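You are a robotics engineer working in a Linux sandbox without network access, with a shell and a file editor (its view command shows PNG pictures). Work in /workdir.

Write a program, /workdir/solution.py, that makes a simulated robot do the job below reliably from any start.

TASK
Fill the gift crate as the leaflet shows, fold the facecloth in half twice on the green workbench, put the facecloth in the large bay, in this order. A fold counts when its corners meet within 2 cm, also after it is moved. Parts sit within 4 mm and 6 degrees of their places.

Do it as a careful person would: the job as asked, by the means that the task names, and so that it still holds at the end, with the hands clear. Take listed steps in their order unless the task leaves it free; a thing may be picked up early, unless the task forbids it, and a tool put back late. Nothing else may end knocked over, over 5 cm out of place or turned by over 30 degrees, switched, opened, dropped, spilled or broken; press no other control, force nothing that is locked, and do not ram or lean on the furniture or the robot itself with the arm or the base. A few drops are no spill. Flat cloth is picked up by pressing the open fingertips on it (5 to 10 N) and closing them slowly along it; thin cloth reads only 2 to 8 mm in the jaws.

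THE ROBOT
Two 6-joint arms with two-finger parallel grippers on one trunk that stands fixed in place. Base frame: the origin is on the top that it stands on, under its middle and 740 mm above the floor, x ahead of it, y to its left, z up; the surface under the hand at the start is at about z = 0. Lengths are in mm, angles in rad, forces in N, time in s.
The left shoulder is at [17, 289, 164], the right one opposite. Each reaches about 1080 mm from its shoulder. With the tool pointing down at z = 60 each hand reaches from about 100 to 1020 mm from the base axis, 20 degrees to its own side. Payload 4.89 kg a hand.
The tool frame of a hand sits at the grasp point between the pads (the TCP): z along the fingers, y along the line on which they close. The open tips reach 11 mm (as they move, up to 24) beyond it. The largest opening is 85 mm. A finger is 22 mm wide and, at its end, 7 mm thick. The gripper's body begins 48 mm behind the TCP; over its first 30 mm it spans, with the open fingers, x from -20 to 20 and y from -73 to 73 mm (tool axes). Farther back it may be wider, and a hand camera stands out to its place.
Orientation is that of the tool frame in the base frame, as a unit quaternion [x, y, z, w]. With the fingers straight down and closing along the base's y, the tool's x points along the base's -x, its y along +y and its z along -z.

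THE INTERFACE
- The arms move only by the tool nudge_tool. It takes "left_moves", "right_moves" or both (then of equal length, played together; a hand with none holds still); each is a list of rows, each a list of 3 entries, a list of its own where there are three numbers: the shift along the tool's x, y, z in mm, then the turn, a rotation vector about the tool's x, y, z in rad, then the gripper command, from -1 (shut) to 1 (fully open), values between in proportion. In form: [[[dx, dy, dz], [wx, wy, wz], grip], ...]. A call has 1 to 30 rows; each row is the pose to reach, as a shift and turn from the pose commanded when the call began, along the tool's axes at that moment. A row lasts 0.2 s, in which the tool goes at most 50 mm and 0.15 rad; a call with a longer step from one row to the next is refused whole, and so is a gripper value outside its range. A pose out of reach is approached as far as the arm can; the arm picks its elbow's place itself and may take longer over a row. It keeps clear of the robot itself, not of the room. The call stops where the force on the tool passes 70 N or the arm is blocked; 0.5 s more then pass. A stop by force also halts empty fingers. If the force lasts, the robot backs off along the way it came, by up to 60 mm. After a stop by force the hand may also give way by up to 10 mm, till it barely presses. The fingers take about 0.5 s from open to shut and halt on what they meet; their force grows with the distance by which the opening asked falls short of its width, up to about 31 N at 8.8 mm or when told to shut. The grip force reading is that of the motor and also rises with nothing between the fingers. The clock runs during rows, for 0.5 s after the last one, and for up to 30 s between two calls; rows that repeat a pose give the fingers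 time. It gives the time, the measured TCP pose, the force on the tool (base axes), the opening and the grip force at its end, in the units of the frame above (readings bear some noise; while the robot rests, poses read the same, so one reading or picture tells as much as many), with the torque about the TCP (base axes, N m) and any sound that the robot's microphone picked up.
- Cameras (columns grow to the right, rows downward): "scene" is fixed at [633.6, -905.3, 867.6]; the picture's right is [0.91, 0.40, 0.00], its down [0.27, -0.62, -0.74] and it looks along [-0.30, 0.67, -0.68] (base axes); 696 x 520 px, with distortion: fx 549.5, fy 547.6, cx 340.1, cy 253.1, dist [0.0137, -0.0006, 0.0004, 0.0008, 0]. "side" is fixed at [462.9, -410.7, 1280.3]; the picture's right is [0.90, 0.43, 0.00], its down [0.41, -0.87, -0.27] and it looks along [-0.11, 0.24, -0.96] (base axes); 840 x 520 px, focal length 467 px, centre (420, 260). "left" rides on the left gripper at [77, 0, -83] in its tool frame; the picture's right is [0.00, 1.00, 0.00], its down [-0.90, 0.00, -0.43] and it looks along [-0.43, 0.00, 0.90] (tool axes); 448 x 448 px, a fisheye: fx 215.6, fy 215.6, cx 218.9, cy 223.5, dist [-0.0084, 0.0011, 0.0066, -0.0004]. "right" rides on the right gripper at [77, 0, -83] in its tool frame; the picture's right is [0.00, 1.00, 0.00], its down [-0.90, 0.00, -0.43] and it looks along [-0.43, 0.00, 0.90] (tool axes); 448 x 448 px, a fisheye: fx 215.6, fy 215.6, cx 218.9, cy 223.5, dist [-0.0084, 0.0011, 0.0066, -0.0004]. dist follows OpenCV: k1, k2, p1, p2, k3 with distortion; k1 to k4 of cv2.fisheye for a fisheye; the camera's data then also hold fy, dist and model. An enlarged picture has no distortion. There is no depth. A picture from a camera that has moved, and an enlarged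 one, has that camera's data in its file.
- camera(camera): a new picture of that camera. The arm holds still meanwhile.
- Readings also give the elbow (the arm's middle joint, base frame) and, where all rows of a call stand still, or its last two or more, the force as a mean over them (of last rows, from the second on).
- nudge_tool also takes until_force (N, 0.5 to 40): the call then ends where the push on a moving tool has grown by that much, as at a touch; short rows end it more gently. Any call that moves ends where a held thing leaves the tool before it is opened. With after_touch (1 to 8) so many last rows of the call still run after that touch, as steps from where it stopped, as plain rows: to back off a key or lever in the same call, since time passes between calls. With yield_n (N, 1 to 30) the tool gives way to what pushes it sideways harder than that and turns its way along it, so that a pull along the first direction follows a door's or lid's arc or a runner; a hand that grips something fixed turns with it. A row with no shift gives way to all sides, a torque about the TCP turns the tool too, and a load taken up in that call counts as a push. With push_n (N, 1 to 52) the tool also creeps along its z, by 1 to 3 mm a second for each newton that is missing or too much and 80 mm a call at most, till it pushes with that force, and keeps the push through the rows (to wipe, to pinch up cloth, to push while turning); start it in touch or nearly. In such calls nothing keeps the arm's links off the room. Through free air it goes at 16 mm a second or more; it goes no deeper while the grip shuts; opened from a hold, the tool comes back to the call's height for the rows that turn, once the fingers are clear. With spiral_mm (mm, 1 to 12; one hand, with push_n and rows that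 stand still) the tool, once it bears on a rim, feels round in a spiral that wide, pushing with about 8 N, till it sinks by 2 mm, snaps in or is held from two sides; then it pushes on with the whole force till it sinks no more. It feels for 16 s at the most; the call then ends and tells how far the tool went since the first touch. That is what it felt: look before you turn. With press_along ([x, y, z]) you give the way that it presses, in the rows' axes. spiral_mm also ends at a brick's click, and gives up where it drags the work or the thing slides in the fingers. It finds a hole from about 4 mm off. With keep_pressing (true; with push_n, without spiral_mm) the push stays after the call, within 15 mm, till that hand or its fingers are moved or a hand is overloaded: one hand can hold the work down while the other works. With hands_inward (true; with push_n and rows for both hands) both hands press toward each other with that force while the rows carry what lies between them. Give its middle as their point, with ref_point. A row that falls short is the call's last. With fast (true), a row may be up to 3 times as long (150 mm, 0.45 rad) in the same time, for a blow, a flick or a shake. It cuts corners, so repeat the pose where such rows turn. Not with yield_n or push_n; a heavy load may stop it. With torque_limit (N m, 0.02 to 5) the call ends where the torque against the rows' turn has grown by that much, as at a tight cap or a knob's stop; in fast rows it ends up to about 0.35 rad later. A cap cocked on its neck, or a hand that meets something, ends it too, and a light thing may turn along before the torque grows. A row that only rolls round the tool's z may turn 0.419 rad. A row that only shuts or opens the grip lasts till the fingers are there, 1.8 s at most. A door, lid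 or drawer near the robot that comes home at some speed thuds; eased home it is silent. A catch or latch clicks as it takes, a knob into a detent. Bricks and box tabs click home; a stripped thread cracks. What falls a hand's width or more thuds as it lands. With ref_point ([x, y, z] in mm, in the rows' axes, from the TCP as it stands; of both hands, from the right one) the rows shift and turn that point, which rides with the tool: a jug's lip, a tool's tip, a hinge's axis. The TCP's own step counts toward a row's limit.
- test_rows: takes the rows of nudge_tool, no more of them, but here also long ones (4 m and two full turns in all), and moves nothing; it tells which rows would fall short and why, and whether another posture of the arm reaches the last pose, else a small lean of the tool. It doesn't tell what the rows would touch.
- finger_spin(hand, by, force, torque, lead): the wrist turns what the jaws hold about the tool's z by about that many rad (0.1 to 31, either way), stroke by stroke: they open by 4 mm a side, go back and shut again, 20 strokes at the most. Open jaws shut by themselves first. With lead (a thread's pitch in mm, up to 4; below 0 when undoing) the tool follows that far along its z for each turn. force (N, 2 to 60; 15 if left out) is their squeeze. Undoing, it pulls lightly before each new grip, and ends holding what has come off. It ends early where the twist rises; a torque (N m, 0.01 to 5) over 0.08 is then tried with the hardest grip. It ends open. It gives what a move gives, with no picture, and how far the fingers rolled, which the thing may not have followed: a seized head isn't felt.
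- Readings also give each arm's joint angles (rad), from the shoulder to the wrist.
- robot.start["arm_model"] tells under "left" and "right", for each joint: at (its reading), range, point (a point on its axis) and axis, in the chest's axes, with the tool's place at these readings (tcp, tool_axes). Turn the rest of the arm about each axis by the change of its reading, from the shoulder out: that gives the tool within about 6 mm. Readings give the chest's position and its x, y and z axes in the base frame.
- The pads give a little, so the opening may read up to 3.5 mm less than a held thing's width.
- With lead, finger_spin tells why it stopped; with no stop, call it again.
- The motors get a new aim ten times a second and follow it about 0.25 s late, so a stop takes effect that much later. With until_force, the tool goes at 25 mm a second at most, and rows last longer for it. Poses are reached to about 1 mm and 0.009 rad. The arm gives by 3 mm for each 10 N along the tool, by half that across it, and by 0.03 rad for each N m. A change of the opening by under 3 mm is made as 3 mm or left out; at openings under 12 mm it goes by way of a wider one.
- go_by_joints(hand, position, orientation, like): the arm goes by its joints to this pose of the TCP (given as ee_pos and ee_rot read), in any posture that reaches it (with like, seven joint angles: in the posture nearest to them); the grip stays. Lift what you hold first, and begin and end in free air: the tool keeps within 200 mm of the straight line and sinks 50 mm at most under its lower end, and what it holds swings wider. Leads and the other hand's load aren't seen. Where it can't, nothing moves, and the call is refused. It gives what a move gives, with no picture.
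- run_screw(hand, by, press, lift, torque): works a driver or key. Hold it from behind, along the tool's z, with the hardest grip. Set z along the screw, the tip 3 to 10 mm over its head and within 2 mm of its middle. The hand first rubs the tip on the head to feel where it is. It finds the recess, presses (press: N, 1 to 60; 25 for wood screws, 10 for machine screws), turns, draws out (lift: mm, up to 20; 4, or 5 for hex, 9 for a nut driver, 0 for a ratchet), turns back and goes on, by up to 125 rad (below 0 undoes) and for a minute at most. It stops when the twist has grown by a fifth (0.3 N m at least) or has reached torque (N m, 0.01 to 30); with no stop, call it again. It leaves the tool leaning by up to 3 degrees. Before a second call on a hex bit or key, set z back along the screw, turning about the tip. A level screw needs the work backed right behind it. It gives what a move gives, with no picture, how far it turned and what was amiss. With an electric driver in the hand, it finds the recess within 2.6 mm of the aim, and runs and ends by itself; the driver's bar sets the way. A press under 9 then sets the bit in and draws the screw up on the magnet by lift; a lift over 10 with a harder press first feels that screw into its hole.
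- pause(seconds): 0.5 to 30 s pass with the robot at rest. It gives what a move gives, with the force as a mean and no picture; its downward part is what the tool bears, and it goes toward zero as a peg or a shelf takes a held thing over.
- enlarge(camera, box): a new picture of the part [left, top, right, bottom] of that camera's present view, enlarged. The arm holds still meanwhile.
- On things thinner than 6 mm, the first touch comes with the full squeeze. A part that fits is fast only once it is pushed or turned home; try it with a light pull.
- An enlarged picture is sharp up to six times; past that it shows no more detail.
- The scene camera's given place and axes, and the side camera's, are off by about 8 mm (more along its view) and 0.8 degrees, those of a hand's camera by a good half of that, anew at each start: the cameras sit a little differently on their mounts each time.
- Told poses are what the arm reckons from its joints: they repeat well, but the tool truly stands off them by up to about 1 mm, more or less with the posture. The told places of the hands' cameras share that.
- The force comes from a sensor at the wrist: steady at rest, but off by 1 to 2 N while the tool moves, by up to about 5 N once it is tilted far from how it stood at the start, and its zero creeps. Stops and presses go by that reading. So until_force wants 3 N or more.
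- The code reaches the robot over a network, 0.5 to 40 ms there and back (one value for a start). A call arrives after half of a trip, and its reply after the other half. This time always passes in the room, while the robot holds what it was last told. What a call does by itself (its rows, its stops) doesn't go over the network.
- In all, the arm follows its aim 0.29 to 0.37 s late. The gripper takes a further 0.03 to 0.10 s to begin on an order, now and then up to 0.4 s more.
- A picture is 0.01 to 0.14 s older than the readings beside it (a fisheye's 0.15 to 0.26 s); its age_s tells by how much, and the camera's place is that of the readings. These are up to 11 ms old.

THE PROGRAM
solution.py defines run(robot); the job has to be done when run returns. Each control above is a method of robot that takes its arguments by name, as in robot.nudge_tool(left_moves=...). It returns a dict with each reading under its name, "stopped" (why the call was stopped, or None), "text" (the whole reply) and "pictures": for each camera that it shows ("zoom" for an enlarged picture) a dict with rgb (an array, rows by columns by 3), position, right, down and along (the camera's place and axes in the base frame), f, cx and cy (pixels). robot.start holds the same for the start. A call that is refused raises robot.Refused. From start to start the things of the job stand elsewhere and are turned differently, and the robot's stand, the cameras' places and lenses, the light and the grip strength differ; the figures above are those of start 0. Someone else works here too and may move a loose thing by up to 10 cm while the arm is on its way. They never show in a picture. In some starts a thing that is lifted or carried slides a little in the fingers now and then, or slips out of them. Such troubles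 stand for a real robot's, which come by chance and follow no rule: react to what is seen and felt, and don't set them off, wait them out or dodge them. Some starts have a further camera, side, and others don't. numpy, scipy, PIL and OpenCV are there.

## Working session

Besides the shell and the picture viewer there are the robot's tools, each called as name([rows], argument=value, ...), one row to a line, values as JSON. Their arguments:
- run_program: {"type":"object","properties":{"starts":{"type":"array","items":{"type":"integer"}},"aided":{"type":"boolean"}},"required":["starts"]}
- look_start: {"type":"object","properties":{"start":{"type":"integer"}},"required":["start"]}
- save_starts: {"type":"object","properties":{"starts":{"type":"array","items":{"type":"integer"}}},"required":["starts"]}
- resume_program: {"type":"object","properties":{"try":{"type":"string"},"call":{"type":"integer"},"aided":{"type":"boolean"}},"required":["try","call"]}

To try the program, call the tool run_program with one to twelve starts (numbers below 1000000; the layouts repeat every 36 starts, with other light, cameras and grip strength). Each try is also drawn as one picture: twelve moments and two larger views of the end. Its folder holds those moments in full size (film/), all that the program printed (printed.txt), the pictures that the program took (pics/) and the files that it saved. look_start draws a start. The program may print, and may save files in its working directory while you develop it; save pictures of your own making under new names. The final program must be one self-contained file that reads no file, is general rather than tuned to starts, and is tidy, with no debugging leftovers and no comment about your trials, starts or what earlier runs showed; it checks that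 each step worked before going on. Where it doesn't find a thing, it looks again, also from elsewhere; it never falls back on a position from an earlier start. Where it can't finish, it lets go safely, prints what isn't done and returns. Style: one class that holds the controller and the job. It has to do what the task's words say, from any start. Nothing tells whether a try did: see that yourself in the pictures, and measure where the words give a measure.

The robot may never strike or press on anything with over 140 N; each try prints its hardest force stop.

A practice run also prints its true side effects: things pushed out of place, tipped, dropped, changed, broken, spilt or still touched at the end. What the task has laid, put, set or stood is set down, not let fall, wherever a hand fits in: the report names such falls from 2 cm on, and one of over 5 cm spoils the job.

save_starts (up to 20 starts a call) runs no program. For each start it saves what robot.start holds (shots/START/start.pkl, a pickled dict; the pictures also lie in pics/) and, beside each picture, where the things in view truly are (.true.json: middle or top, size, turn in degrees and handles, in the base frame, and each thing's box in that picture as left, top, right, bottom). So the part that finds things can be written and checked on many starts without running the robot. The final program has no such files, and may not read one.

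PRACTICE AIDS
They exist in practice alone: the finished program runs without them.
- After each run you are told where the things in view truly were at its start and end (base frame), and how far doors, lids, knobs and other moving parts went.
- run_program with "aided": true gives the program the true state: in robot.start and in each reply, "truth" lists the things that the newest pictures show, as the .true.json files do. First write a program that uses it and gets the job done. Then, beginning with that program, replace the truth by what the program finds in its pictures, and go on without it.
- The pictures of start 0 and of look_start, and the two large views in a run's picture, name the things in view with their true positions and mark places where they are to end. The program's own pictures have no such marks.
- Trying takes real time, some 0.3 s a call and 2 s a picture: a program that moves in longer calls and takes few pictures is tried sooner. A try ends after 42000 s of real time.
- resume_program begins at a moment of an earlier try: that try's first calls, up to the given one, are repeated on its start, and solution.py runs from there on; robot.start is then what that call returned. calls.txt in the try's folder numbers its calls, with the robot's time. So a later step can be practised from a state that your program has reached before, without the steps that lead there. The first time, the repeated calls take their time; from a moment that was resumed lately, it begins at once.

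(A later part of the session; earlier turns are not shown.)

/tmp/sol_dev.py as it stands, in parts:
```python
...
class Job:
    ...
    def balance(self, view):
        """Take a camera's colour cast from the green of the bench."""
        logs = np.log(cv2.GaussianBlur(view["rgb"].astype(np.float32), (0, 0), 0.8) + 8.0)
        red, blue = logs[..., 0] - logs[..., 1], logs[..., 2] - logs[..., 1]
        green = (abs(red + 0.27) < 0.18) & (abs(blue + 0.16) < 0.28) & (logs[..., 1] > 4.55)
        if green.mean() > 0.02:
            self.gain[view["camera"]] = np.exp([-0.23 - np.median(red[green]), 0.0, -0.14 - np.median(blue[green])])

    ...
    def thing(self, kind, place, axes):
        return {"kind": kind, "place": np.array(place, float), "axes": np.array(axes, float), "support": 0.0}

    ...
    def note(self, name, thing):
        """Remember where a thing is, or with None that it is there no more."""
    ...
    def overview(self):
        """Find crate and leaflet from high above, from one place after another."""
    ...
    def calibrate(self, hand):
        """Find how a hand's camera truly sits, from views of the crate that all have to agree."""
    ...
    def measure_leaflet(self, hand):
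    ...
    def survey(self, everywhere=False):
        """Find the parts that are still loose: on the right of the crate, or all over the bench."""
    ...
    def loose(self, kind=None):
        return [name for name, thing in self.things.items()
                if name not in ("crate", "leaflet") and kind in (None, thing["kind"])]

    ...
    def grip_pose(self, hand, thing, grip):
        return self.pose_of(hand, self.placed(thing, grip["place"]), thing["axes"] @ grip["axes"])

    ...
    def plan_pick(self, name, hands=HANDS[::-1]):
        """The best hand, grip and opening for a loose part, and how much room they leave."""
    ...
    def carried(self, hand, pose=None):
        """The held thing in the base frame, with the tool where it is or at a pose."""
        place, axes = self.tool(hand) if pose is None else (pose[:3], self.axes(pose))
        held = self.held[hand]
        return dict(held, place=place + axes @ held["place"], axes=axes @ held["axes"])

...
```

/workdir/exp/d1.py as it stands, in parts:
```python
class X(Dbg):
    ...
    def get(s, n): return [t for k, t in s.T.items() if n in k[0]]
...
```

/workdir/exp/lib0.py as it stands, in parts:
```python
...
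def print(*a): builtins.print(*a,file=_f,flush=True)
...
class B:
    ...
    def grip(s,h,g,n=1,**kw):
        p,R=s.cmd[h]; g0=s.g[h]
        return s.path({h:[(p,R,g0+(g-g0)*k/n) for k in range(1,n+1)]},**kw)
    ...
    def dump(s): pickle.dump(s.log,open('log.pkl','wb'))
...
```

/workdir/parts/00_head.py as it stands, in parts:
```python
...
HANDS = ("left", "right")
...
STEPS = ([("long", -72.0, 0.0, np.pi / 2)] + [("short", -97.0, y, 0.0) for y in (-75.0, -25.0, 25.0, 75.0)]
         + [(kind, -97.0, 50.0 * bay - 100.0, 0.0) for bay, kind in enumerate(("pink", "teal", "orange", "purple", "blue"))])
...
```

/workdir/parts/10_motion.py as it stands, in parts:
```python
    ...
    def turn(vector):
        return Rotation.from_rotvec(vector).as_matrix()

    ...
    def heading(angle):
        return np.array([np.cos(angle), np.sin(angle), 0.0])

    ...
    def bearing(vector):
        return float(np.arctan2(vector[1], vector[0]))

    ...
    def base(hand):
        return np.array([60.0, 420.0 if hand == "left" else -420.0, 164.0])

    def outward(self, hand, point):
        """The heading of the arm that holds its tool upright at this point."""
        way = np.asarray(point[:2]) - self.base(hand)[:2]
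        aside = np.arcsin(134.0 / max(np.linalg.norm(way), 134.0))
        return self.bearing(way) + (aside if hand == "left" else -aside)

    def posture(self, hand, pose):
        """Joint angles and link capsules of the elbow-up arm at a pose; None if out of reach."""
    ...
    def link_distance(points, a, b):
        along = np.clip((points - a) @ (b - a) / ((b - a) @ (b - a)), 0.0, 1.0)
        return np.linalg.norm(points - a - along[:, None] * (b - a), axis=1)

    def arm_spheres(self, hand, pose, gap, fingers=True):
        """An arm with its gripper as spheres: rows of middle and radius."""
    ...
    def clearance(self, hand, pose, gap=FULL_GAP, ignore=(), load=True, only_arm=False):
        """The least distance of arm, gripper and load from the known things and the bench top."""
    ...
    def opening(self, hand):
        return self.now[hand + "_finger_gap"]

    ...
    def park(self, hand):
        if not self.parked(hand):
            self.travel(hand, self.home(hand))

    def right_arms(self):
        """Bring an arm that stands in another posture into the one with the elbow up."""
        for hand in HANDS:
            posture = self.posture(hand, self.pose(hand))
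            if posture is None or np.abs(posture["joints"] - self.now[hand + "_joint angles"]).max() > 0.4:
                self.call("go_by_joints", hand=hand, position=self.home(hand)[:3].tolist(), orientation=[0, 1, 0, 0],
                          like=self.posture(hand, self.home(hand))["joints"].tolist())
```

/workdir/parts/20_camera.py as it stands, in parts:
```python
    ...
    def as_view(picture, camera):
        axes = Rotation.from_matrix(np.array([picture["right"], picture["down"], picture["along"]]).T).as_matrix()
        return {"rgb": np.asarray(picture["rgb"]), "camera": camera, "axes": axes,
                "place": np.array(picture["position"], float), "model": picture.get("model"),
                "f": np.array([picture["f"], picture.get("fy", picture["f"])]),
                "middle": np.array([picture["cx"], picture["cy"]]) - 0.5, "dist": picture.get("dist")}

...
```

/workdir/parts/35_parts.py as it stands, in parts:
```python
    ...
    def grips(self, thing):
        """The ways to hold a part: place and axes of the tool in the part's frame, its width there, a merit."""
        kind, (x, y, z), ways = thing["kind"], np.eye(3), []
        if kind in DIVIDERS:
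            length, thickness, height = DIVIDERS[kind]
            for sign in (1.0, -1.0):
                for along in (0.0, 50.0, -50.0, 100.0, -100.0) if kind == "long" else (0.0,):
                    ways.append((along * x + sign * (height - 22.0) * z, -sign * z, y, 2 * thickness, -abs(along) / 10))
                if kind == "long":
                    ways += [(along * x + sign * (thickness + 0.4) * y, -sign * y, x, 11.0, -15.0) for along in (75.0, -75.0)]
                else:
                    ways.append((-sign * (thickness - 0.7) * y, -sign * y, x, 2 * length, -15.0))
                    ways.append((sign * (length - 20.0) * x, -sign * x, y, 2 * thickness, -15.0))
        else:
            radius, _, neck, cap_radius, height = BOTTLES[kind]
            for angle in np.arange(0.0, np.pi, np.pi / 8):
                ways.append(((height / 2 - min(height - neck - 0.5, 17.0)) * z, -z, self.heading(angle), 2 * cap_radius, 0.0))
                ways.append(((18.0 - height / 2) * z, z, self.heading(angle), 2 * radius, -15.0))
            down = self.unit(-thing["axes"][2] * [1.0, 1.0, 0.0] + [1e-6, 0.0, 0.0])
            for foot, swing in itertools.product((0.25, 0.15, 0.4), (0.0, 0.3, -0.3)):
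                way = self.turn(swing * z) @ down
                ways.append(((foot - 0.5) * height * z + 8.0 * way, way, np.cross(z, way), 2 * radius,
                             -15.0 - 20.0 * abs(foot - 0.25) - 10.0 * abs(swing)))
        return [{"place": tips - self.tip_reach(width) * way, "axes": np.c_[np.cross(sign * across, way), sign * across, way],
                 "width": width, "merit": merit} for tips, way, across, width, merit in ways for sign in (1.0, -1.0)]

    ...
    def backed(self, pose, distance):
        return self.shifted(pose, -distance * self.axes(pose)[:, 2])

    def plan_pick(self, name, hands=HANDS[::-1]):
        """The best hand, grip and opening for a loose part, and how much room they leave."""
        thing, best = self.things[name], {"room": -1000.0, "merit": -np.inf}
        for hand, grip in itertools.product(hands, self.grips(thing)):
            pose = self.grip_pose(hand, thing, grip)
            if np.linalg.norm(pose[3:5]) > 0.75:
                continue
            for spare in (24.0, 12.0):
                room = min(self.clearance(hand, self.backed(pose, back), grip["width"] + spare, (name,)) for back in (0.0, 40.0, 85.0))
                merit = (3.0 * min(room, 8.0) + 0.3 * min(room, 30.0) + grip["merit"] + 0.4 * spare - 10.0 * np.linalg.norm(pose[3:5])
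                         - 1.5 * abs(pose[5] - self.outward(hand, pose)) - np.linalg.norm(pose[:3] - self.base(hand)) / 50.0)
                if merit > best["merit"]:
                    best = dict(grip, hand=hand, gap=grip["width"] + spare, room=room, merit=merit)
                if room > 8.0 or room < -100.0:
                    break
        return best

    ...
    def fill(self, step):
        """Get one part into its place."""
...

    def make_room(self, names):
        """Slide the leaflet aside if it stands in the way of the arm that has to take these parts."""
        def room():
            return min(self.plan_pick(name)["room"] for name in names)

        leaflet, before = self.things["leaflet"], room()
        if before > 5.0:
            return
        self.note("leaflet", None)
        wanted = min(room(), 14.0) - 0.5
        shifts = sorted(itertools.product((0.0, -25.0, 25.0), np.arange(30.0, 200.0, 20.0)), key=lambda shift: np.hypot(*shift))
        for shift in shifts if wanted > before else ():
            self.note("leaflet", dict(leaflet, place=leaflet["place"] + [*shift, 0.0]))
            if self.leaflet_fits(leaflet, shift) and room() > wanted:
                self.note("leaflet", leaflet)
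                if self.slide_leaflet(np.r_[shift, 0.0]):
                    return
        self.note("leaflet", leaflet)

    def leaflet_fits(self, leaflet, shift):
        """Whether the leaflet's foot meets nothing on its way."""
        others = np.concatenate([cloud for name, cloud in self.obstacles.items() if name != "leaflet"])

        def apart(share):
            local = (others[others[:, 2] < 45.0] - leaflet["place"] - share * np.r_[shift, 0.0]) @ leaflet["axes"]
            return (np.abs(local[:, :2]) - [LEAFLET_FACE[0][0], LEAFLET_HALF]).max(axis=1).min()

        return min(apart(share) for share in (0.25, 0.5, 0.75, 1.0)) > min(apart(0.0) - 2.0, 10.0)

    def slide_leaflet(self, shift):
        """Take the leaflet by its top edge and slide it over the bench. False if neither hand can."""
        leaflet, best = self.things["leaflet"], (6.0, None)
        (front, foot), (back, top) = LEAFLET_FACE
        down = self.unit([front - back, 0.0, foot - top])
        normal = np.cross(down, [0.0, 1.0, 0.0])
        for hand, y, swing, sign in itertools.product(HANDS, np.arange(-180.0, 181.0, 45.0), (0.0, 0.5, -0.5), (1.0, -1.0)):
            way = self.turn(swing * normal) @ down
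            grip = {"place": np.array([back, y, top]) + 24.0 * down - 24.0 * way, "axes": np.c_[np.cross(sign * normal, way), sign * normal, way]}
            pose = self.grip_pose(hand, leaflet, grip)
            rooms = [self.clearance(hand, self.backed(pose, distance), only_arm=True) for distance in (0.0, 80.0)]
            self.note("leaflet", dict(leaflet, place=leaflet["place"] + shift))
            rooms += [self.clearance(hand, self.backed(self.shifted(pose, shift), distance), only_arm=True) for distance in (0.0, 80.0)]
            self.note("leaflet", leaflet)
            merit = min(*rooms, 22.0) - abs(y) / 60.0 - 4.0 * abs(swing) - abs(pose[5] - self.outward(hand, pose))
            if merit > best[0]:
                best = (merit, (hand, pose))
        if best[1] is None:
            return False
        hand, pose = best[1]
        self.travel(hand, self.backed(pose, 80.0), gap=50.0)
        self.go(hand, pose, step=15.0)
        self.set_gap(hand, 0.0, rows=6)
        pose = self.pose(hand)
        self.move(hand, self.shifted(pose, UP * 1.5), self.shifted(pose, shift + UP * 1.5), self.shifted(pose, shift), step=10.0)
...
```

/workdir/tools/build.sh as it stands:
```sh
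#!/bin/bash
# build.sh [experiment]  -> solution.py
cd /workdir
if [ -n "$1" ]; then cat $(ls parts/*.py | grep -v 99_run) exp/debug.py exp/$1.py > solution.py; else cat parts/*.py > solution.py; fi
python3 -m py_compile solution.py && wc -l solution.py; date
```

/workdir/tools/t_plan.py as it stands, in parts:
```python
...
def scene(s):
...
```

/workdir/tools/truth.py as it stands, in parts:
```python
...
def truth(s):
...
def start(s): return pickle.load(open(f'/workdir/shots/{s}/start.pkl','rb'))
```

View /workdir/start0/pics/000_scene.png

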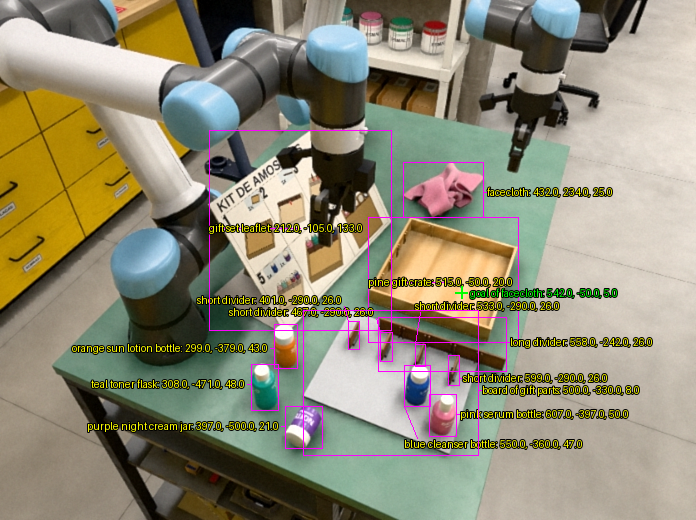

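```bash
cd /workdir && cat tools/dev.py tools/t_plan.py tools/truth.py tools/mont.py tools/cv.py; cat exp/d1.py; ls runs | tail -20
```

```text
import sys,pickle,glob,types,numpy as np,cv2
sys.path.insert(0,'/workdir/tools')
from truth import *
from mont import montage
np.set_printoptions(precision=2,suppress=True,linewidth=170)
def load():
    src=''.join(open(f).read() for f in sorted(glob.glob('/workdir/parts/*.py')))
    m=types.ModuleType('sol'); open('/tmp/sol_dev.py','w').write(src); exec(compile(src,'/tmp/sol_dev.py','exec'),m.__dict__); return m
S=load()
class Fake:
    def __init__(s,n): s.start=start(n)
def job(n=0): return S.Job(Fake(n))
def views(run): return [pickle.load(open(f,'rb')) for f in sorted(glob.glob(run+'/v*.pkl'))]
def bgr(v): return np.ascontiguousarray(v['rgb'][:,:,::-1])
def tr(v,name):
    T=v['truth']['things'] if isinstance(v['truth'],dict) else v['truth']
    return [t for t in T if t['name']==name]
def tthing(j,t):
    n=t['name']; a=np.radians(t['yaw']); c=np.array(t['centre'],float); Rz=lambda a:j.turn([0,0,a])
    if 'crate' in n: return j.thing('crate',c*[1,1,0],Rz(a-np.pi/2))
    if 'leaflet' in n: return j.thing('leaflet',c*[1,1,0],Rz(a-np.pi/2))
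    if 'divider' in n: return j.thing(n.split()[0],c,Rz(a)@j.turn([np.radians(t['tilt']) if t['tilt']>30 else 0,0,0]))
    return j.thing(n.split()[0],c,np.eye(3))
def draw(j,v,things,im=None,k=1):
    im=cv2.resize(bgr(v),None,fx=k,fy=k,interpolation=cv2.INTER_CUBIC) if im is None else im
    for t in things:
        for P,c in j.shape(t['kind']):
            own,n=j.silhouette(v,t,P)
            for p in j.project(v,j.placed(t,own)): cv2.circle(im,tuple(((p+.5)*k*16-8).astype(int).tolist()),12,(0,0,255) if t['support']>0.5 else (255,0,255),-1,cv2.LINE_AA,4)
    return im
def calibrated(s,run):
    j=job(s); V=views(run); T=pickle.load(open(run+'/truth.pkl','rb')); out={}
    for h in ('left','right'):
        j.balance(j.as_view(start(s)['pictures'][h],h))
        W=[v for v in V if v['camera']==h and v['tag']=='crate']
        if W: out[h]=j.fit(tthing(j,[t for t in T if 'crate' in t['name']][0]),W,14,S.SLACK_LEVEL,h)
    return j,V,T,out
from dev import *
import time
def scene(s):
    j=job(s); T=truth(s)
    for k in (s%36,s%36+36):
        if k<40:
            for n,l in truth(k).items(): 
                if len(l)>len(T.get(n,[])): T[n]=l
    for n,l in T.items():
        for i,t in enumerate(l):
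            if n.split()[0] in ('facecloth','green','large','board'): continue
            th=tthing(j,t)
            if th['kind'] in S.BOTTLES and t['tilt']>45: th['axes']=j.turn([0,0,np.radians(t['yaw'])])@j.turn([np.pi/2,0,0])
            j.note(th['kind'] if th['kind'] in('crate','leaflet') else f"{th['kind']} {i}",th)
    return j
if __name__=='__main__':
  for s in range(36):
    j=scene(s); t0=time.time()
    if 'leaflet' not in j.things: print(s,'no leaflet'); continue
    r={n:round(j.plan_pick(n)['room']) for n in j.loose()}
    out=[]
    def fake(shift,j=j):
        o=j.travel; 
        def stop(h,p,gap=None): out.append((shift[:2].tolist(),h,p.round(1).tolist())); raise KeyError
        j.travel=stop; return S.Job.slide_leaflet(j,shift)
    j.slide_leaflet=fake
    try: j.make_room(j.loose())
    except KeyError: pass
    if min(r.values())<8: print(s,{k:v for k,v in r.items() if v<8},out,'%.0fs'%(time.time()-t0),flush=True)
import json,pickle
def truth(s):
    T={}
    for c in ['scene','side','left','right']:
        try: J=json.load(open(f'/workdir/shots/{s}/pics/000_{c}.true.json'))['things']
        except: continue
        for i,t in enumerate(J):
            T[(t['name'],str(t.get('centre',t.get('top'))))]=t
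    d={}
    for k,t in T.items(): d.setdefault(t['name'],[]).append(t)
    return d
def start(s): return pickle.load(open(f'/workdir/shots/{s}/start.pkl','rb'))
import sys, cv2, numpy as np
def montage(ims, cols, out, scale=1.0, labels=None):
    h=max(i.shape[0] for i in ims); w=max(i.shape[1] for i in ims)
    rows=(len(ims)+cols-1)//cols
    M=np.zeros((rows*h,cols*w,3),np.uint8)
    for k,i in enumerate(ims):
        i=i.copy()
        if labels: cv2.putText(i,str(labels[k]),(5,22),0,0.7,(0,0,255),2)
        M[k//cols*h:k//cols*h+i.shape[0],k%cols*w:k%cols*w+i.shape[1]]=i
    if scale!=1: M=cv2.resize(M,None,fx=scale,fy=scale,interpolation=cv2.INTER_AREA if scale<1 else cv2.INTER_CUBIC)
    cv2.imwrite(out,M)
if __name__=='__main__':
    out=sys.argv[1]; cols=int(sys.argv[2]); sc=float(sys.argv[3]); fs=sys.argv[4:]
    montage([cv2.imread(f) for f in fs],cols,out,sc,[f.split('/')[-1][:-4] if 'shots' not in f else f.split('/')[1] for f in fs])
from dev import *
def ortho(j,v,c,half=260,res=1.0,z=5):
    g=np.arange(-half,half,res); X=np.stack(np.broadcast_arrays(c[0]+g[:,None],c[1]+g[None,:],z),-1)
    return j.sample(bgr(v),j.project(v,X)), (lambda p:(int((p[1]-c[1]+half)/res),int((p[0]-c[0]+half)/res)))
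if __name__=='__main__':
    j=job(0); rows=[]; n=int(sys.argv[2])
    for r in sorted(glob.glob('/workdir/runs/'+sys.argv[1]+'*')):
        ims=[]
        for v in views(r):
            t=tr(v,'facecloth')
            if not t or v['model']=='fisheye': im=cv2.resize(bgr(v),(260,260))
            else:
                im,px=ortho(j,v,t[0]['centre'],res=2); o=j.cloth_outline(v)
                for i,k in enumerate(t[0]['own_corners']): cv2.circle(im,px(k),3,(255,0,0),-1 if k[2]>5 else 1)
                if o is not None:
                    for q in j.cloth_tips(o): cv2.line(im,px(q['point']),px(q['point']+30*q['inward']),(0,0,0))
            cv2.putText(im,r.split('start')[1]+' '+v['tag'],(3,14),0,.5,(0,0,255),1); ims.append(im)
        rows+=(ims+[np.zeros((260,260,3),np.uint8)]*n)[:n]
    montage(rows,n,'/workdir/view/a.png')

class X(Dbg):
    def all_truth(s):
        T = s.truth['things'] if isinstance(s.truth, dict) else s.truth
        for t in T: s.T[(t['name'], str(t.get('centre', t.get('top'))) if t['name'] == 'short divider' else '')] = t
    def look(s, *a, **k):
        v = super().look(*a, **k); s.all_truth(); return v
    def get(s, n): return [t for k, t in s.T.items() if n in k[0]]
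    def see(s, h, cam, yaw, pitch, pts, margin, tag):
        s.tag = tag
        p = s.over(h, cam, cam[2], yaw, pitch)
        if not s.travel(h, p, gap=85): log('skip', tag, p); return
        s.look(h, pts, margin)
def run(robot):
    s = X(robot); s.T = {}; s.all_truth()
    for h in HANDS:
        want = s.posture(h, s.pose(h)); have = np.array(s.now[h + '_joint angles'])
        log(h, have, want and want['joints'])
        if want is None or np.abs(want['joints'] - have).max() > 0.3:
            p = s.at([430, 420 if h == 'left' else -480, 400])
            try:
                r = s.call('go_by_joints', hand=h, position=p[:3].tolist(), orientation=[0, 1, 0, 0], like=s.posture(h, p)['joints'].tolist()); log(r['text'])
            except robot.Refused as e: log('refused', e)
    s.tag = 'over'
    p = s.pose('left'); s.move('left', s.at(p, 430, p[5]), s.over('left', [480, 150], 540, -0.0, 0.3), gap=85); s.look('left')
    s.look('left', [[100, -350, 0], [800, -350, 0], [100, 400, 0], [800, 400, 0]])
    L = s.get('leaflet')[0]; a = np.radians(L['yaw']); w = s.heading(a); f = s.heading(a - np.pi / 2); c = np.array(L['centre']) * [1, 1, 0]
    s.obstacles['leaflet'] = np.array([c + w * u + f * (e + (-45 - e) * t) + UP * 265 * t for u in np.linspace(-210, 210, 22) for t in np.linspace(0, 1, 16) for e in (96, -96)])
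    C = np.array(s.get('crate')[0]['centre']) + [0, 0, 20]; wb = np.array(s.get('workbench')[0]['top'])
    box = [C + [x, y, 0] for x in (-135, 135) for y in (-135, 135)]
    s.see('left', c + f * 330 + [0, 0, 400], a + np.pi / 2 - 2 * np.pi + 0.3, -0.3, [c + w * 210 + f * 96, c - w * 210 + f * 96, c + w * 210 - f * 45 + UP * 265, c - w * 210 - f * 45 + UP * 265], 10, 'leaflet')
    s.see('left', C + [60, 60, 260], -2.6, 0.3, box, 15, 'crate')
    s.see('left', C + [0, 70, 380], -1.3, 0.1, box, 15, 'crate')
    s.see('left', C + [-20, 0, 240], 0.3, 0.45, box, 15, 'crate')
    cl = np.array(s.get('facecloth')[0]['centre'])
    s.see('left', cl + [0, 0, 330], 0, 0.2, [cl], 140, 'heap')
    s.travel('left', s.at([450, max(cl[1], 330), 400]))
    for cam in ([340, wb[1] - 480, 500], [580, wb[1] - 380, 500]):
        s.see('right', cam, 0, 0.2, None, 0, 'parts_fish')
        s.tag = 'parts'
        for x in (330, 600): s.look('right', [[x, wb[1] - 410, 40]], 210)
    for t in s.get('divider') + s.get('bottle') + s.get('flask') + s.get('jar'):
        p = np.array(t['centre']); big = t['size'][0] > 100
        yaw = s.wrap(np.radians(t['yaw']), s.outward('right', p), np.pi) if 'divider' in t['name'] else 0
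        s.see('right', p + [0, 0, 270 if big else 220], yaw, 0.0, [p], 140 if big else 70, t['name'])
    s.see('right', C + [40, -60, 260], 2.4, 0.3, box, 15, 'crate')
    s.see('right', C + [0, -50, 380], 1.3, 0.1, box, 15, 'crate')
    s.see('right', C + [-20, 0, 240], -0.3, 0.45, box, 15, 'crate')
    a = np.radians(s.get('crate')[0]['yaw'] - 90); ex, ey = s.heading(a), s.heading(a + np.pi / 2)
    for q in (C - 120 * ex - 24.6 * ey, C - 72 * ex - 123 * ey, C - 120 * ex + 73.8 * ey, C - 72 * ex + 123 * ey):
        s.see('right', q + [0, 0, 170], a + 1.57, 0.0, [q], 20, 'slot')
    pickle.dump(list(s.T.values()), open('truth.pkl', 'wb'))
007_start11
007_start17
007_start26
007_start29
007_start3
007_start30
007_start33
007_start39
008_start0
008_start11
008_start12
008_start13
008_start20
008_start29
008_start32
008_start34
008_start35
008_start5
008_start6
008_start9
```

```bash
cd /workdir/tools && cat > t_l12.py <<'E'
from t_plan import *
for s in (12,18,24,35):
    j=scene(s); print(s,'leaflet',j.things['leaflet']['place'],np.degrees(j.bearing(j.things['leaflet']['axes'][:,0])).round(), 'crate',j.things['crate']['place'])
    for n in j.loose():
        p=j.plan_pick(n)
        if p['room']<8:
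            pose=j.grip_pose(p['hand'],j.things[n],p)
            po=j.posture(p['hand'],pose); L=j.obstacles['leaflet']
            print('  ',n,j.things[n]['place'],round(p['room']),p['hand'],pose,[round(j.link_distance(L,a,b).min()-r) for a,b,r in po['links']])
E
python3 t_l12.py; python3 mont.py ../view/a.png 2 1 ../shots/12/pics/000_scene.png ../shots/18/pics/000_scene.png ../shots/24/pics/000_scene.png ../shots/35/pics/000_scene.png
```

```text
12 leaflet [197. -71.   0.] -2.0 crate [494. -37.   0.]
   short 0 [ 599. -290.   26.] -11 right [ 599.   -290.     46.      0.     -0.     -1.57] [-11, 60, 243, 253, 278, 278, 309, 316]
   short 1 [ 533. -290.   26.] 8 left [ 533.   -290.     46.      0.     -0.     -1.57] [8, 229, 70, 144, 237, 246, 251, 257]
   orange 0 [ 497. -503.   43.] -26 right [ 497.   -503.     91.87    0.     -0.     -0.39] [-26, 5, 265, 260, 271, 273, 317, 257]
   purple 0 [ 222. -421.   28.] -31 left [ 222.   -421.     63.67    0.     -0.     -1.18] [98, 249, 61, 73, 28, 31, 101, 41]
   blue 0 [ 550. -360.   47.] -6 right [ 550.  -360.    92.8    0.    -0.     0. ] [-6, 42, 258, 249, 264, 265, 297, 237]
18 leaflet [236. -32.   0.] 6.0 crate [561.   7.   0.]
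   short 0 [ 649. -240.   26.] 2 right [ 649.   -240.     46.      0.     -0.      1.57] [50, 134, 217, 237, 261, 263, 294, 312]
24 leaflet [238. -45.   0.] 18.0 crate [540. -10.   0.]
   short 0 [ 649. -240.   26.] -3 right [ 649.   -240.     46.      0.     -0.      1.57] [86, 169, 214, 204, 222, 223, 258, 277]
35 leaflet [212. -55.   0.] 5.0 crate [540.  -4.   0.]
   purple 0 [ 616. -449.   28.] 5 right [ 616.   -449.     63.67    0.     -0.     -0.39] [5, 63, 250, 280, 304, 306, 348, 285]
```

View /workdir/view/a.png

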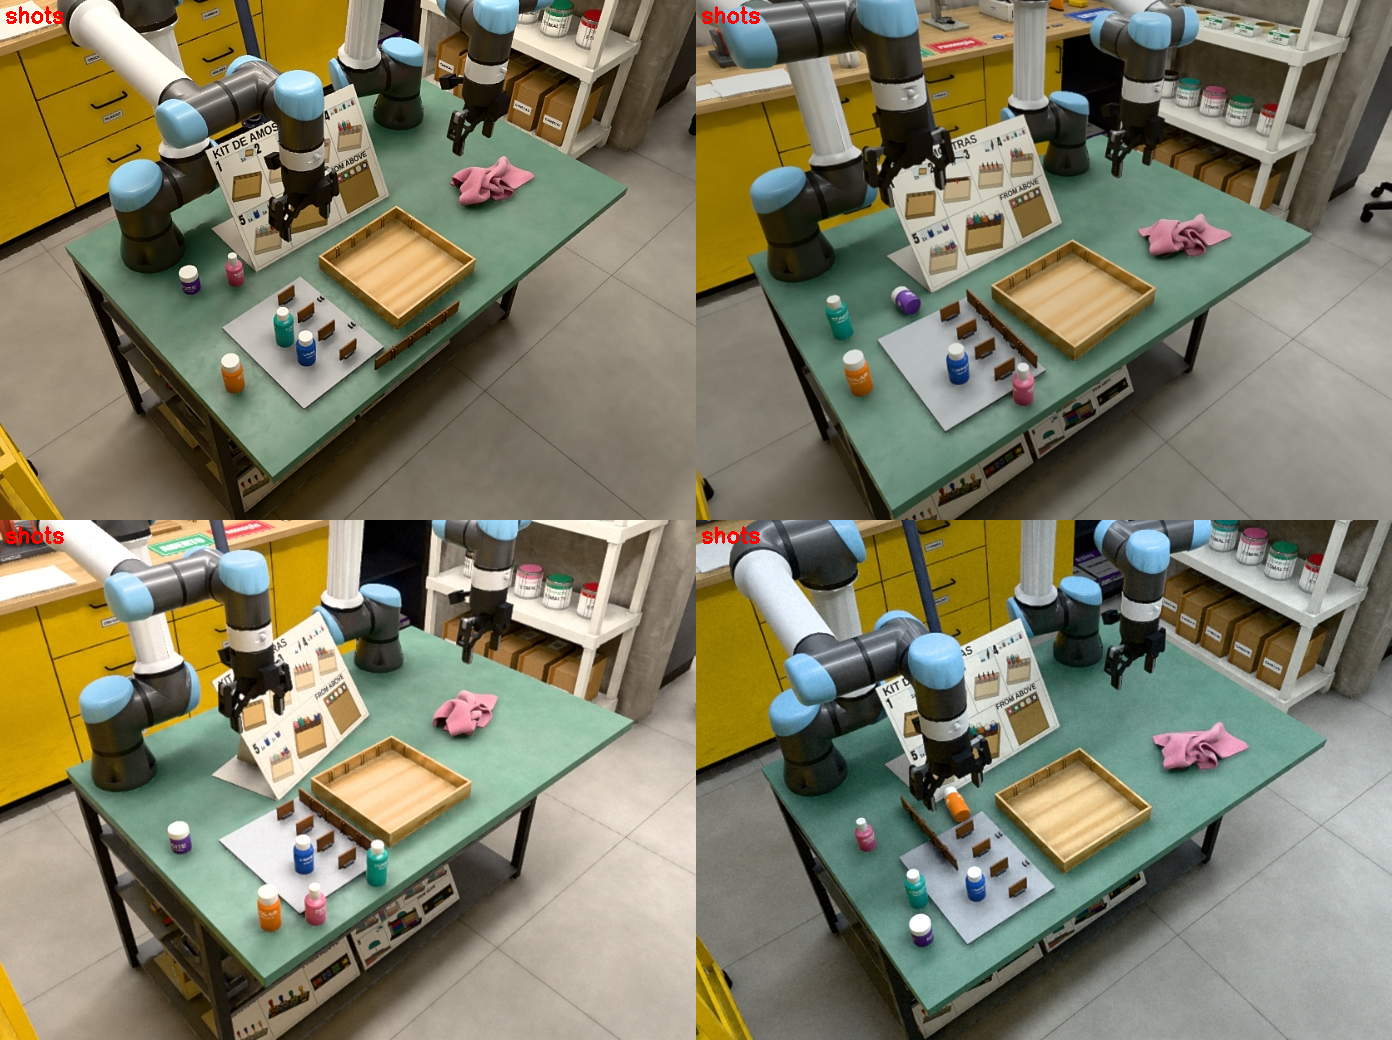

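```bash
cd /workdir && python3 - <<'E'
p='parts/35_parts.py'; s=open(p).read()
s=s.replace("""                ways.append(((height / 2 - min(height - neck - 0.5, 17.0)) * z, -z, self.heading(angle), 2 * cap_radius, 0.0))
""","""                across, tips = self.heading(angle), (height / 2 - min(height - neck - 0.5, 17.0)) * z
                ways += [(tips, -self.turn(swing * across) @ z, across, 2 * cap_radius, -20.0 * abs(swing)) for swing in (0.0, 0.4, -0.4)]
""")
a=s.index("    def make_room"); b=s.index("    def leaflet_fits")
s=s[:a]+'''    def make_room(self, names):
        """Slide the leaflet aside if it stands in the way of an arm that has to take these parts."""
        leaflet, cloud = self.things["leaflet"], self.obstacles["leaflet"]
        rooms = [self.plan_pick(name)["room"] for name in names]
        self.note("leaflet", None)
        plans = [self.plan_pick(name) for name in names] if min(rooms, default=9.0) < 8.0 else []
        self.note("leaflet", leaflet)
        if not any(room < min(plan["room"], 8.0) - 2.0 for room, plan in zip(rooms, plans)):
            return
        arms = np.concatenate([self.arm_spheres(plan["hand"], self.backed(plan["pose"], back), plan["gap"])
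                               for plan in plans if "pose" in plan for back in (0.0, 85.0)])
        for shift in sorted(itertools.product((0.0, -25.0, 25.0), np.arange(30.0, 200.0, 20.0), [0.0]), key=np.linalg.norm):
            if (cdist(arms[:, :3], cloud + shift) - arms[:, 3:]).min() > 14.0 and self.leaflet_fits(np.array(shift)):
                if self.slide_leaflet(np.array(shift)):
                    return

'''+s[b:]
s=s.replace('''    def leaflet_fits(self, leaflet, shift):
        """Whether the leaflet's foot meets nothing on its way."""
''','''    def leaflet_fits(self, shift):
        """Whether the leaflet's foot meets nothing on its way."""
        leaflet = self.things["leaflet"]
''').replace("share * np.r_[shift, 0.0]) @ leaflet","share * shift) @ leaflet")
s=s.replace('best = dict(grip, hand=hand, gap=grip["width"] + spare, room=room, merit=merit)','best = dict(grip, hand=hand, pose=pose, gap=grip["width"] + spare, room=room, merit=merit)')
s=s.replace("""            merit = min(*rooms, 22.0) - abs(y) / 60.0 - 4.0 * abs(swing) - abs(pose[5] - self.outward(hand, pose))
""","""            merit = (min(*rooms, 22.0) - abs(y) / 60.0 - 4.0 * abs(swing) - abs(pose[5] - self.outward(hand, pose))
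                     - max(np.linalg.norm(pose[:3] - self.base(hand)) - 450.0, 0.0) / 50.0)
""").replace('self.things["leaflet"], (6.0, None)','self.things["leaflet"], (-np.inf, None)').replace("""            if merit > best[0]:
                best = (merit, (hand, pose))""","""            if min(rooms) > 8.0 and merit > best[0]:
                best = (merit, (hand, pose))""")
# quick skip of hopeless grips
s=s.replace("""            if np.linalg.norm(pose[3:5]) > 0.75:
                continue
            for spare in (24.0, 12.0):
                room = min(self.clearance(hand, self.backed(pose, back), grip["width"] + spare, (name,)) for back in (0.0, 40.0, 85.0))
                merit = (3.0 * min(room, 8.0) + 0.3 * min(room, 30.0) + grip["merit"] + 0.4 * spare - 10.0 * np.linalg.norm(pose[3:5])
                         - 1.5 * abs(pose[5] - self.outward(hand, pose)) - np.linalg.norm(pose[:3] - self.base(hand)) / 50.0)
""","""            ease = (grip["merit"] - 10.0 * np.linalg.norm(pose[3:5]) - 1.5 * abs(pose[5] - self.outward(hand, pose))
                    - np.linalg.norm(pose[:3] - self.base(hand)) / 50.0)
            if np.linalg.norm(pose[3:5]) > 0.75 or ease + 43.0 < best["merit"]:
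                continue
            for spare in (24.0, 12.0):
                room = min(self.clearance(hand, self.backed(pose, back), grip["width"] + spare, (name,)) for back in (0.0, 40.0, 85.0))
                merit = ease + 3.0 * min(room, 8.0) + 0.3 * min(room, 30.0) + 0.4 * spare
""")
open(p,'w').write(s)
E
cat > parts/90_job.py <<'E'

    # ------------------------------------------------------------------ the job

    def prepare(self):
        """Set the cameras right and learn where everything is."""
        for hand in HANDS:
            self.balance(self.as_view(self.robot.start["pictures"][hand], hand))
        self.right_arms()
        self.overview()
        self.calibrate("left")
        self.measure_leaflet("left")
        self.park("left")
        self.calibrate("right")

    def fill_crate(self):
        self.survey()
        home = self.things["leaflet"]["place"]
        self.make_room(self.loose())
        for step in STEPS:
            self.fill(step)
        shift = (home - self.things["leaflet"]["place"]) * [1.0, 1.0, 0.0]
        if np.linalg.norm(shift) > 20.0:
            self.slide_leaflet(shift)
E
cd tools && python3 t_plan.py
```

```text
0 {'short 0': -20, 'pink 0': -4, 'purple 0': -50} [([25.0, 90.0], 'right', [107.0, -223.6, 335.5, -0.1, -0.5, 1.4])] 6s
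1 {'short 0': 3} [([0.0, 30.0], 'left', [177.4, 65.4, 335.5, -0.1, -0.5, -1.8])] 4s
2 {'short 0': -38, 'teal 0': -26, 'orange 0': -29, 'purple 0': -28} [([0.0, 70.0], 'right', [88.2, -198.2, 335.5, -0.1, -0.5, 1.4])] 8s
3 {'short 0': -24, 'short 1': -10, 'short 2': 3, 'teal 0': -5, 'orange 0': -7, 'purple 0': -47, 'blue 0': 2} [([25.0, 90.0], 'right', [121.2, -240.2, 335.5, -0.1, -0.5, 1.4])] 7s
5 no leaflet
6 no leaflet
7 no leaflet
8 {'short 0': -13, 'short 1': 3, 'pink 0': -15, 'orange 0': -33, 'purple 0': -22} [([25.0, 90.0], 'right', [120.0, -243.9, 335.5, -0.0, -0.5, 1.5])] 7s
9 {'long 0': -2, 'purple 0': 0} [([0.0, 30.0], 'right', [120.0, -144.2, 335.5, 0.0, -0.5, 1.6])] 4s
11 {'short 0': -6, 'teal 0': -39} [([25.0, 70.0], 'right', [110.4, -171.4, 335.5, 0.1, -0.5, 1.7])] 6s
12 {'short 0': -11, 'orange 0': -11} [([25.0, 70.0], 'right', [109.5, -203.0, 335.5, -0.0, -0.5, 1.5])] 5s
13 no leaflet
14 {'short 0': -17, 'short 1': 3, 'teal 0': 7, 'orange 0': -23} [([25.0, 50.0], 'right', [102.5, -201.0, 335.5, -0.0, -0.5, 1.5])] 7s
16 {'short 0': 3, 'orange 0': -3, 'purple 0': -1} [([25.0, 30.0], 'right', [136.1, -149.0, 335.5, -0.0, -0.5, 1.5])] 5s
18 {'short 0': 2} [] 2s
20 no leaflet
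21 no leaflet
22 {'short 0': -12, 'short 1': 4, 'teal 0': -13, 'orange 0': -23} [([25.0, 70.0], 'right', [129.8, -188.2, 335.5, -0.1, -0.5, 1.4])] 6s
24 {'short 0': -3} [] 1s
25 {'long 0': -39, 'short 0': -12, 'orange 0': -14} [([0.0, 90.0], 'right', [106.2, -236.0, 335.5, 0.0, -0.5, 1.6])] 7s
26 {'short 0': 0, 'orange 0': -19, 'blue 0': 6} [([25.0, 70.0], 'right', [154.5, -195.6, 335.5, -0.1, -0.5, 1.4])] 4s
27 no leaflet
28 {'short 0': 1, 'pink 0': 1, 'orange 0': 6, 'purple 0': -4} [([0.0, 30.0], 'right', [129.1, -170.4, 335.5, -0.1, -0.5, 1.4])] 6s
29 {'teal 0': -15, 'orange 0': -5} [([25.0, 70.0], 'right', [143.4, -180.4, 335.5, 0.1, -0.5, 1.7])] 3s
30 {'short 0': -24, 'short 1': -11, 'orange 0': -48, 'purple 0': -38} [([25.0, 110.0], 'right', [104.2, -266.5, 335.5, -0.0, -0.5, 1.5])] 7s
32 no leaflet
35 {'purple 0': 5} [([-25.0, 110.0], 'right', [145.2, -241.5, 335.5, 0.0, -0.5, 1.7])] 3s
```

```bash
cd /workdir && cat > exp/debug.py <<'E'


import pickle, builtins, traceback, time, functools
_f = open('log.txt', 'w') if __name__ != 'solution' else None
def fmt(x):
    if isinstance(x, (np.ndarray, float, np.floating)): return np.round(x, 2).tolist()
    if isinstance(x, dict) and 'place' in x and 'kind' in x:
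        return '%s@%s z%s yaw%.1f sup%.2f' % (x['kind'], np.round(x['place'], 1).tolist(), np.round(x['axes'][:, 2], 3).tolist(), np.degrees(np.arctan2(x['axes'][1, 0], x['axes'][0, 0])), x['support'])
    if isinstance(x, (list, tuple)) and len(x) < 8: return [fmt(y) for y in x]
    if isinstance(x, (str, int, bool, type(None), np.bool_)): return x
    return '..'
def log(*a): builtins.print(*[fmt(x) for x in a], file=_f, flush=True)
def print(*a): log('PRINT', *[str(x) for x in a])
class Dbg(Job):
    def __init__(s, robot):
        s.n = 0; s.calls = 0; s.truth = robot.start.get('truth'); s.tag = ''; s.depth = 0; s.stack = []
        super().__init__(robot)
    def call(s, name, **a):
        r = super().call(name, **a); s.calls += 1
        if r.get('truth'): s.truth = r['truth']
        if r['stopped']: log('  ' * s.depth, 'STOP', s.calls, r['stopped'][:90], *[x for h in HANDS if h + '_moves' in a for x in (s.pose(h), r[h + '_force'])])
        for l in r['text'].split('\n'):
            if 'sound' in l or 'hear' in l or 'thud' in l: log('SOUND', s.calls, l)
        return r
    def th(s, name):
        T = (s.truth['things'] if isinstance(s.truth, dict) else s.truth) or []
        return [t for t in T if name in t['name']]
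    def look(s, hand, points=None, margin=0.0):
        v = super().look(hand, points, margin); s.n += 1
        v['id'] = s.n
        pickle.dump(dict(v, truth=s.truth, mount=dict(s.mount), gain=dict(s.gain), call=s.calls, tag=s.tag or '/'.join(s.stack), things=dict(s.things), held={h: s.held[h] and dict(s.held[h]) for h in HANDS}, seated=list(s.seated)), open('v%03d.pkl' % s.n, 'wb'))
        return v
    def note(s, name, thing):
        if thing and not (s.stack and s.stack[-1] in ('make_room', 'slide_leaflet')):
            T = sorted(s.th(thing['kind']), key=lambda t: np.linalg.norm(np.array(t['centre']) - thing['place']))[:1]
            log('  ' * s.depth, 'note v%d' % s.n, name, thing, *['TRUE %s yaw %s tilt %s' % (t['centre'], t.get('yaw'), t.get('tilt')) for t in T])
        super().note(name, thing)
    def note_carried(s, hand, thing):
        T = sorted(s.th(thing['kind']), key=lambda t: np.linalg.norm(np.array(t['centre']) - thing['place']))[:1]
        log('  ' * s.depth, 'carried v%d' % s.n, thing, 'moved', thing['place'] - s.carried(hand)['place'], 'gap', s.opening(hand), *['TRUE %s yaw %s tilt %s' % (t['centre'], t.get('yaw'), t.get('tilt')) for t in T])
        super().note_carried(hand, thing)
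    def show(s, h, *a): log(s.calls, s.now['time_s'], *a, h, s.pose(h), s.now[h + '_force'], s.opening(h), s.now[h + '_grip_force'])
    def save(s):
        pickle.dump({k: v for k, v in s.__dict__.items() if k in ('gap', 'mount', 'lens', 'gain', 'held', 'things', 'seated', 'obstacles')}, open('state%03d.pkl' % s.calls, 'wb'))
def traced(name):
    f = getattr(Job, name)
    def g(s, *a, **k):
        log('  ' * s.depth + '>', name, 'call', s.calls, 't', s.now['time_s'], *a); s.depth += 1; s.stack.append(name)
        if s.depth == 1: s.save()
        try:
            r = f(s, *a, **k)
            if r is not None: log('  ' * s.depth + '=', r)
            return r
        finally: s.depth -= 1; s.stack.pop()
    setattr(Dbg, name, g)
for _n in 'overview calibrate measure_leaflet survey make_room slide_leaflet fill pick take hand_over seat lower in_place find_crate_again'.split():
    if hasattr(Job, _n): traced(_n)
E
cat > exp/e1.py <<'E'

def run(robot):
    s = Dbg(robot)
    try:
        s.prepare(); log(s.mount['left'], s.mount['right'])
        s.fill_crate()
    except Exception:
        log(traceback.format_exc())
    log('END', s.calls, s.now['time_s'])
E
tools/build.sh e1
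```

```text
1436 solution.py
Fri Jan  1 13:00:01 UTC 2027
```

run_program(starts=[0,4], aided=true)

```text
start 0: the program ran to its end; ended at 33 s after 19 calls; force stops 0; side effects: none; picture: runs/009_start0/film.png
truly, at the start (base frame, mm): pine gift crate middle [515.0, -50.0, 20.0], turned 90.0 degrees; long divider middle [558.0, -242.0, 26.0], turned -179.0 degrees; short divider middle [599.0, -290.0, 26.0], turned 90.0 degrees; short divider middle [533.0, -290.0, 26.0], turned 90.0 degrees; short divider middle [467.0, -290.0, 26.0], turned 90.0 degrees; short divider middle [401.0, -290.0, 26.0], turned 90.0 degrees; pink serum bottle middle [607.0, -397.0, 50.0], turned -24.0 degrees; teal toner flask middle [308.0, -471.0, 48.0], turned 42.0 degrees; orange sun lotion bottle middle [299.0, -379.0, 43.0], turned -149.0 degrees; purple night cream jar middle [397.0, -500.0, 21.0], turned -3.0 degrees; blue cleanser bottle middle [550.0, -360.0, 47.0], turned 180.0 degrees; facecloth middle [432.0, 234.0, 25.0], its own corners [[378.0, 186.0, 3.0], [482.0, 209.0, 3.0], [506.0, 363.0, 3.0], [335.0, 197.0, 4.0]], 29% lying open; green workbench top [300.0, 30.0, 0.0], turned 90.0 degrees; large bay top [542.0, -50.0, 5.0], turned 90.0 degrees; board of gift parts middle [500.0, -330.0, 8.0], turned 90.0 degrees; gift set leaflet middle [212.0, -105.0, 133.0], turned 80.0 degrees
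truly, at the end (base frame, mm): pine gift crate middle [515.0, -50.0, 20.0], turned 90.0 degrees; long divider middle [558.0, -242.0, 26.0], turned -179.0 degrees; short divider middle [599.0, -290.0, 26.0], turned 90.0 degrees; short divider middle [533.0, -290.0, 26.0], turned 90.0 degrees; short divider middle [467.0, -290.0, 26.0], turned 90.0 degrees; short divider middle [401.0, -290.0, 26.0], turned 90.0 degrees; pink serum bottle middle [607.0, -397.0, 50.0], turned -24.0 degrees; teal toner flask middle [308.0, -471.0, 48.0], turned 42.0 degrees; orange sun lotion bottle middle [299.0, -379.0, 43.0], turned -149.0 degrees; purple night cream jar middle [397.0, -500.0, 21.0], turned -3.0 degrees; blue cleanser bottle middle [550.0, -360.0, 47.0], turned 180.0 degrees; facecloth middle [432.0, 234.0, 25.0], its own corners [[378.0, 186.0, 3.0], [482.0, 209.0, 3.0], [506.0, 363.0, 3.0], [335.0, 197.0, 4.0]], 29% lying open; green workbench top [300.0, 30.0, 0.0], turned 90.0 degrees; large bay top [542.0, -50.0, 5.0], turned 90.0 degrees; board of gift parts middle [500.0, -330.0, 8.0], turned 90.0 degrees

start 4: the program ran to its end; ended at 469 s after 351 calls; force stops 0; side effects: none; picture: runs/009_start4/film.png
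truly, at the start (base frame, mm): pine gift crate middle [554.0, 58.0, 20.0], turned 89.0 degrees; long divider middle [550.0, -133.0, 26.0], turned 180.0 degrees; short divider middle [649.0, -190.0, 26.0], turned 90.0 degrees; short divider middle [583.0, -190.0, 26.0], turned 90.0 degrees; short divider middle [517.0, -190.0, 26.0], turned 90.0 degrees; short divider middle [451.0, -190.0, 26.0], turned 90.0 degrees; pink serum bottle middle [519.0, -402.0, 42.0], turned 133.0 degrees; teal toner flask middle [665.0, -301.0, 56.0], turned 161.0 degrees; orange sun lotion bottle middle [649.0, -413.0, 43.0], turned -71.0 degrees; purple night cream jar middle [316.0, -283.0, 28.0], turned 38.0 degrees; blue cleanser bottle middle [600.0, -260.0, 47.0], turned 180.0 degrees; facecloth middle [524.0, 447.0, 25.0], its own corners [[507.0, 374.0, 3.0], [570.0, 452.0, 3.0], [510.0, 599.0, 3.0], [492.0, 371.0, 3.0]], 29% lying open; green workbench top [350.0, 130.0, 0.0], turned 90.0 degrees; large bay top [581.0, 57.0, 5.0], turned 89.0 degrees; board of gift parts middle [550.0, -230.0, 8.0], turned 90.0 degrees; gift set leaflet middle [235.0, 39.0, 133.0], turned 82.0 degrees
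truly, at the end (base frame, mm): pine gift crate middle [552.0, 49.0, 20.0], turned 86.0 degrees; long divider middle [481.0, 53.0, 23.0], turned -94.0 degrees; short divider middle [461.0, 130.0, 23.0], turned 175.0 degrees; short divider middle [457.0, 81.0, 23.0], turned -4.0 degrees; short divider middle [454.0, 31.0, 23.0], turned -4.0 degrees; short divider middle [450.0, -19.0, 23.0], turned -4.0 degrees; pink serum bottle middle [483.0, -209.0, 50.0], turned -152.0 degrees; teal toner flask middle [665.0, -302.0, 56.0], turned 161.0 degrees; orange sun lotion bottle middle [649.0, -413.0, 43.0], turned -71.0 degrees; purple night cream jar middle [316.0, -283.0, 28.0], turned 38.0 degrees; blue cleanser bottle middle [600.0, -261.0, 47.0], turned 180.0 degrees; facecloth middle [524.0, 447.0, 25.0], its own corners [[507.0, 374.0, 3.0], [570.0, 452.0, 3.0], [510.0, 599.0, 3.0], [492.0, 371.0, 3.0]], 29% lying open; green workbench top [350.0, 130.0, 0.0], turned 90.0 degrees; large bay top [579.0, 47.0, 5.0], turned 86.0 degrees
```

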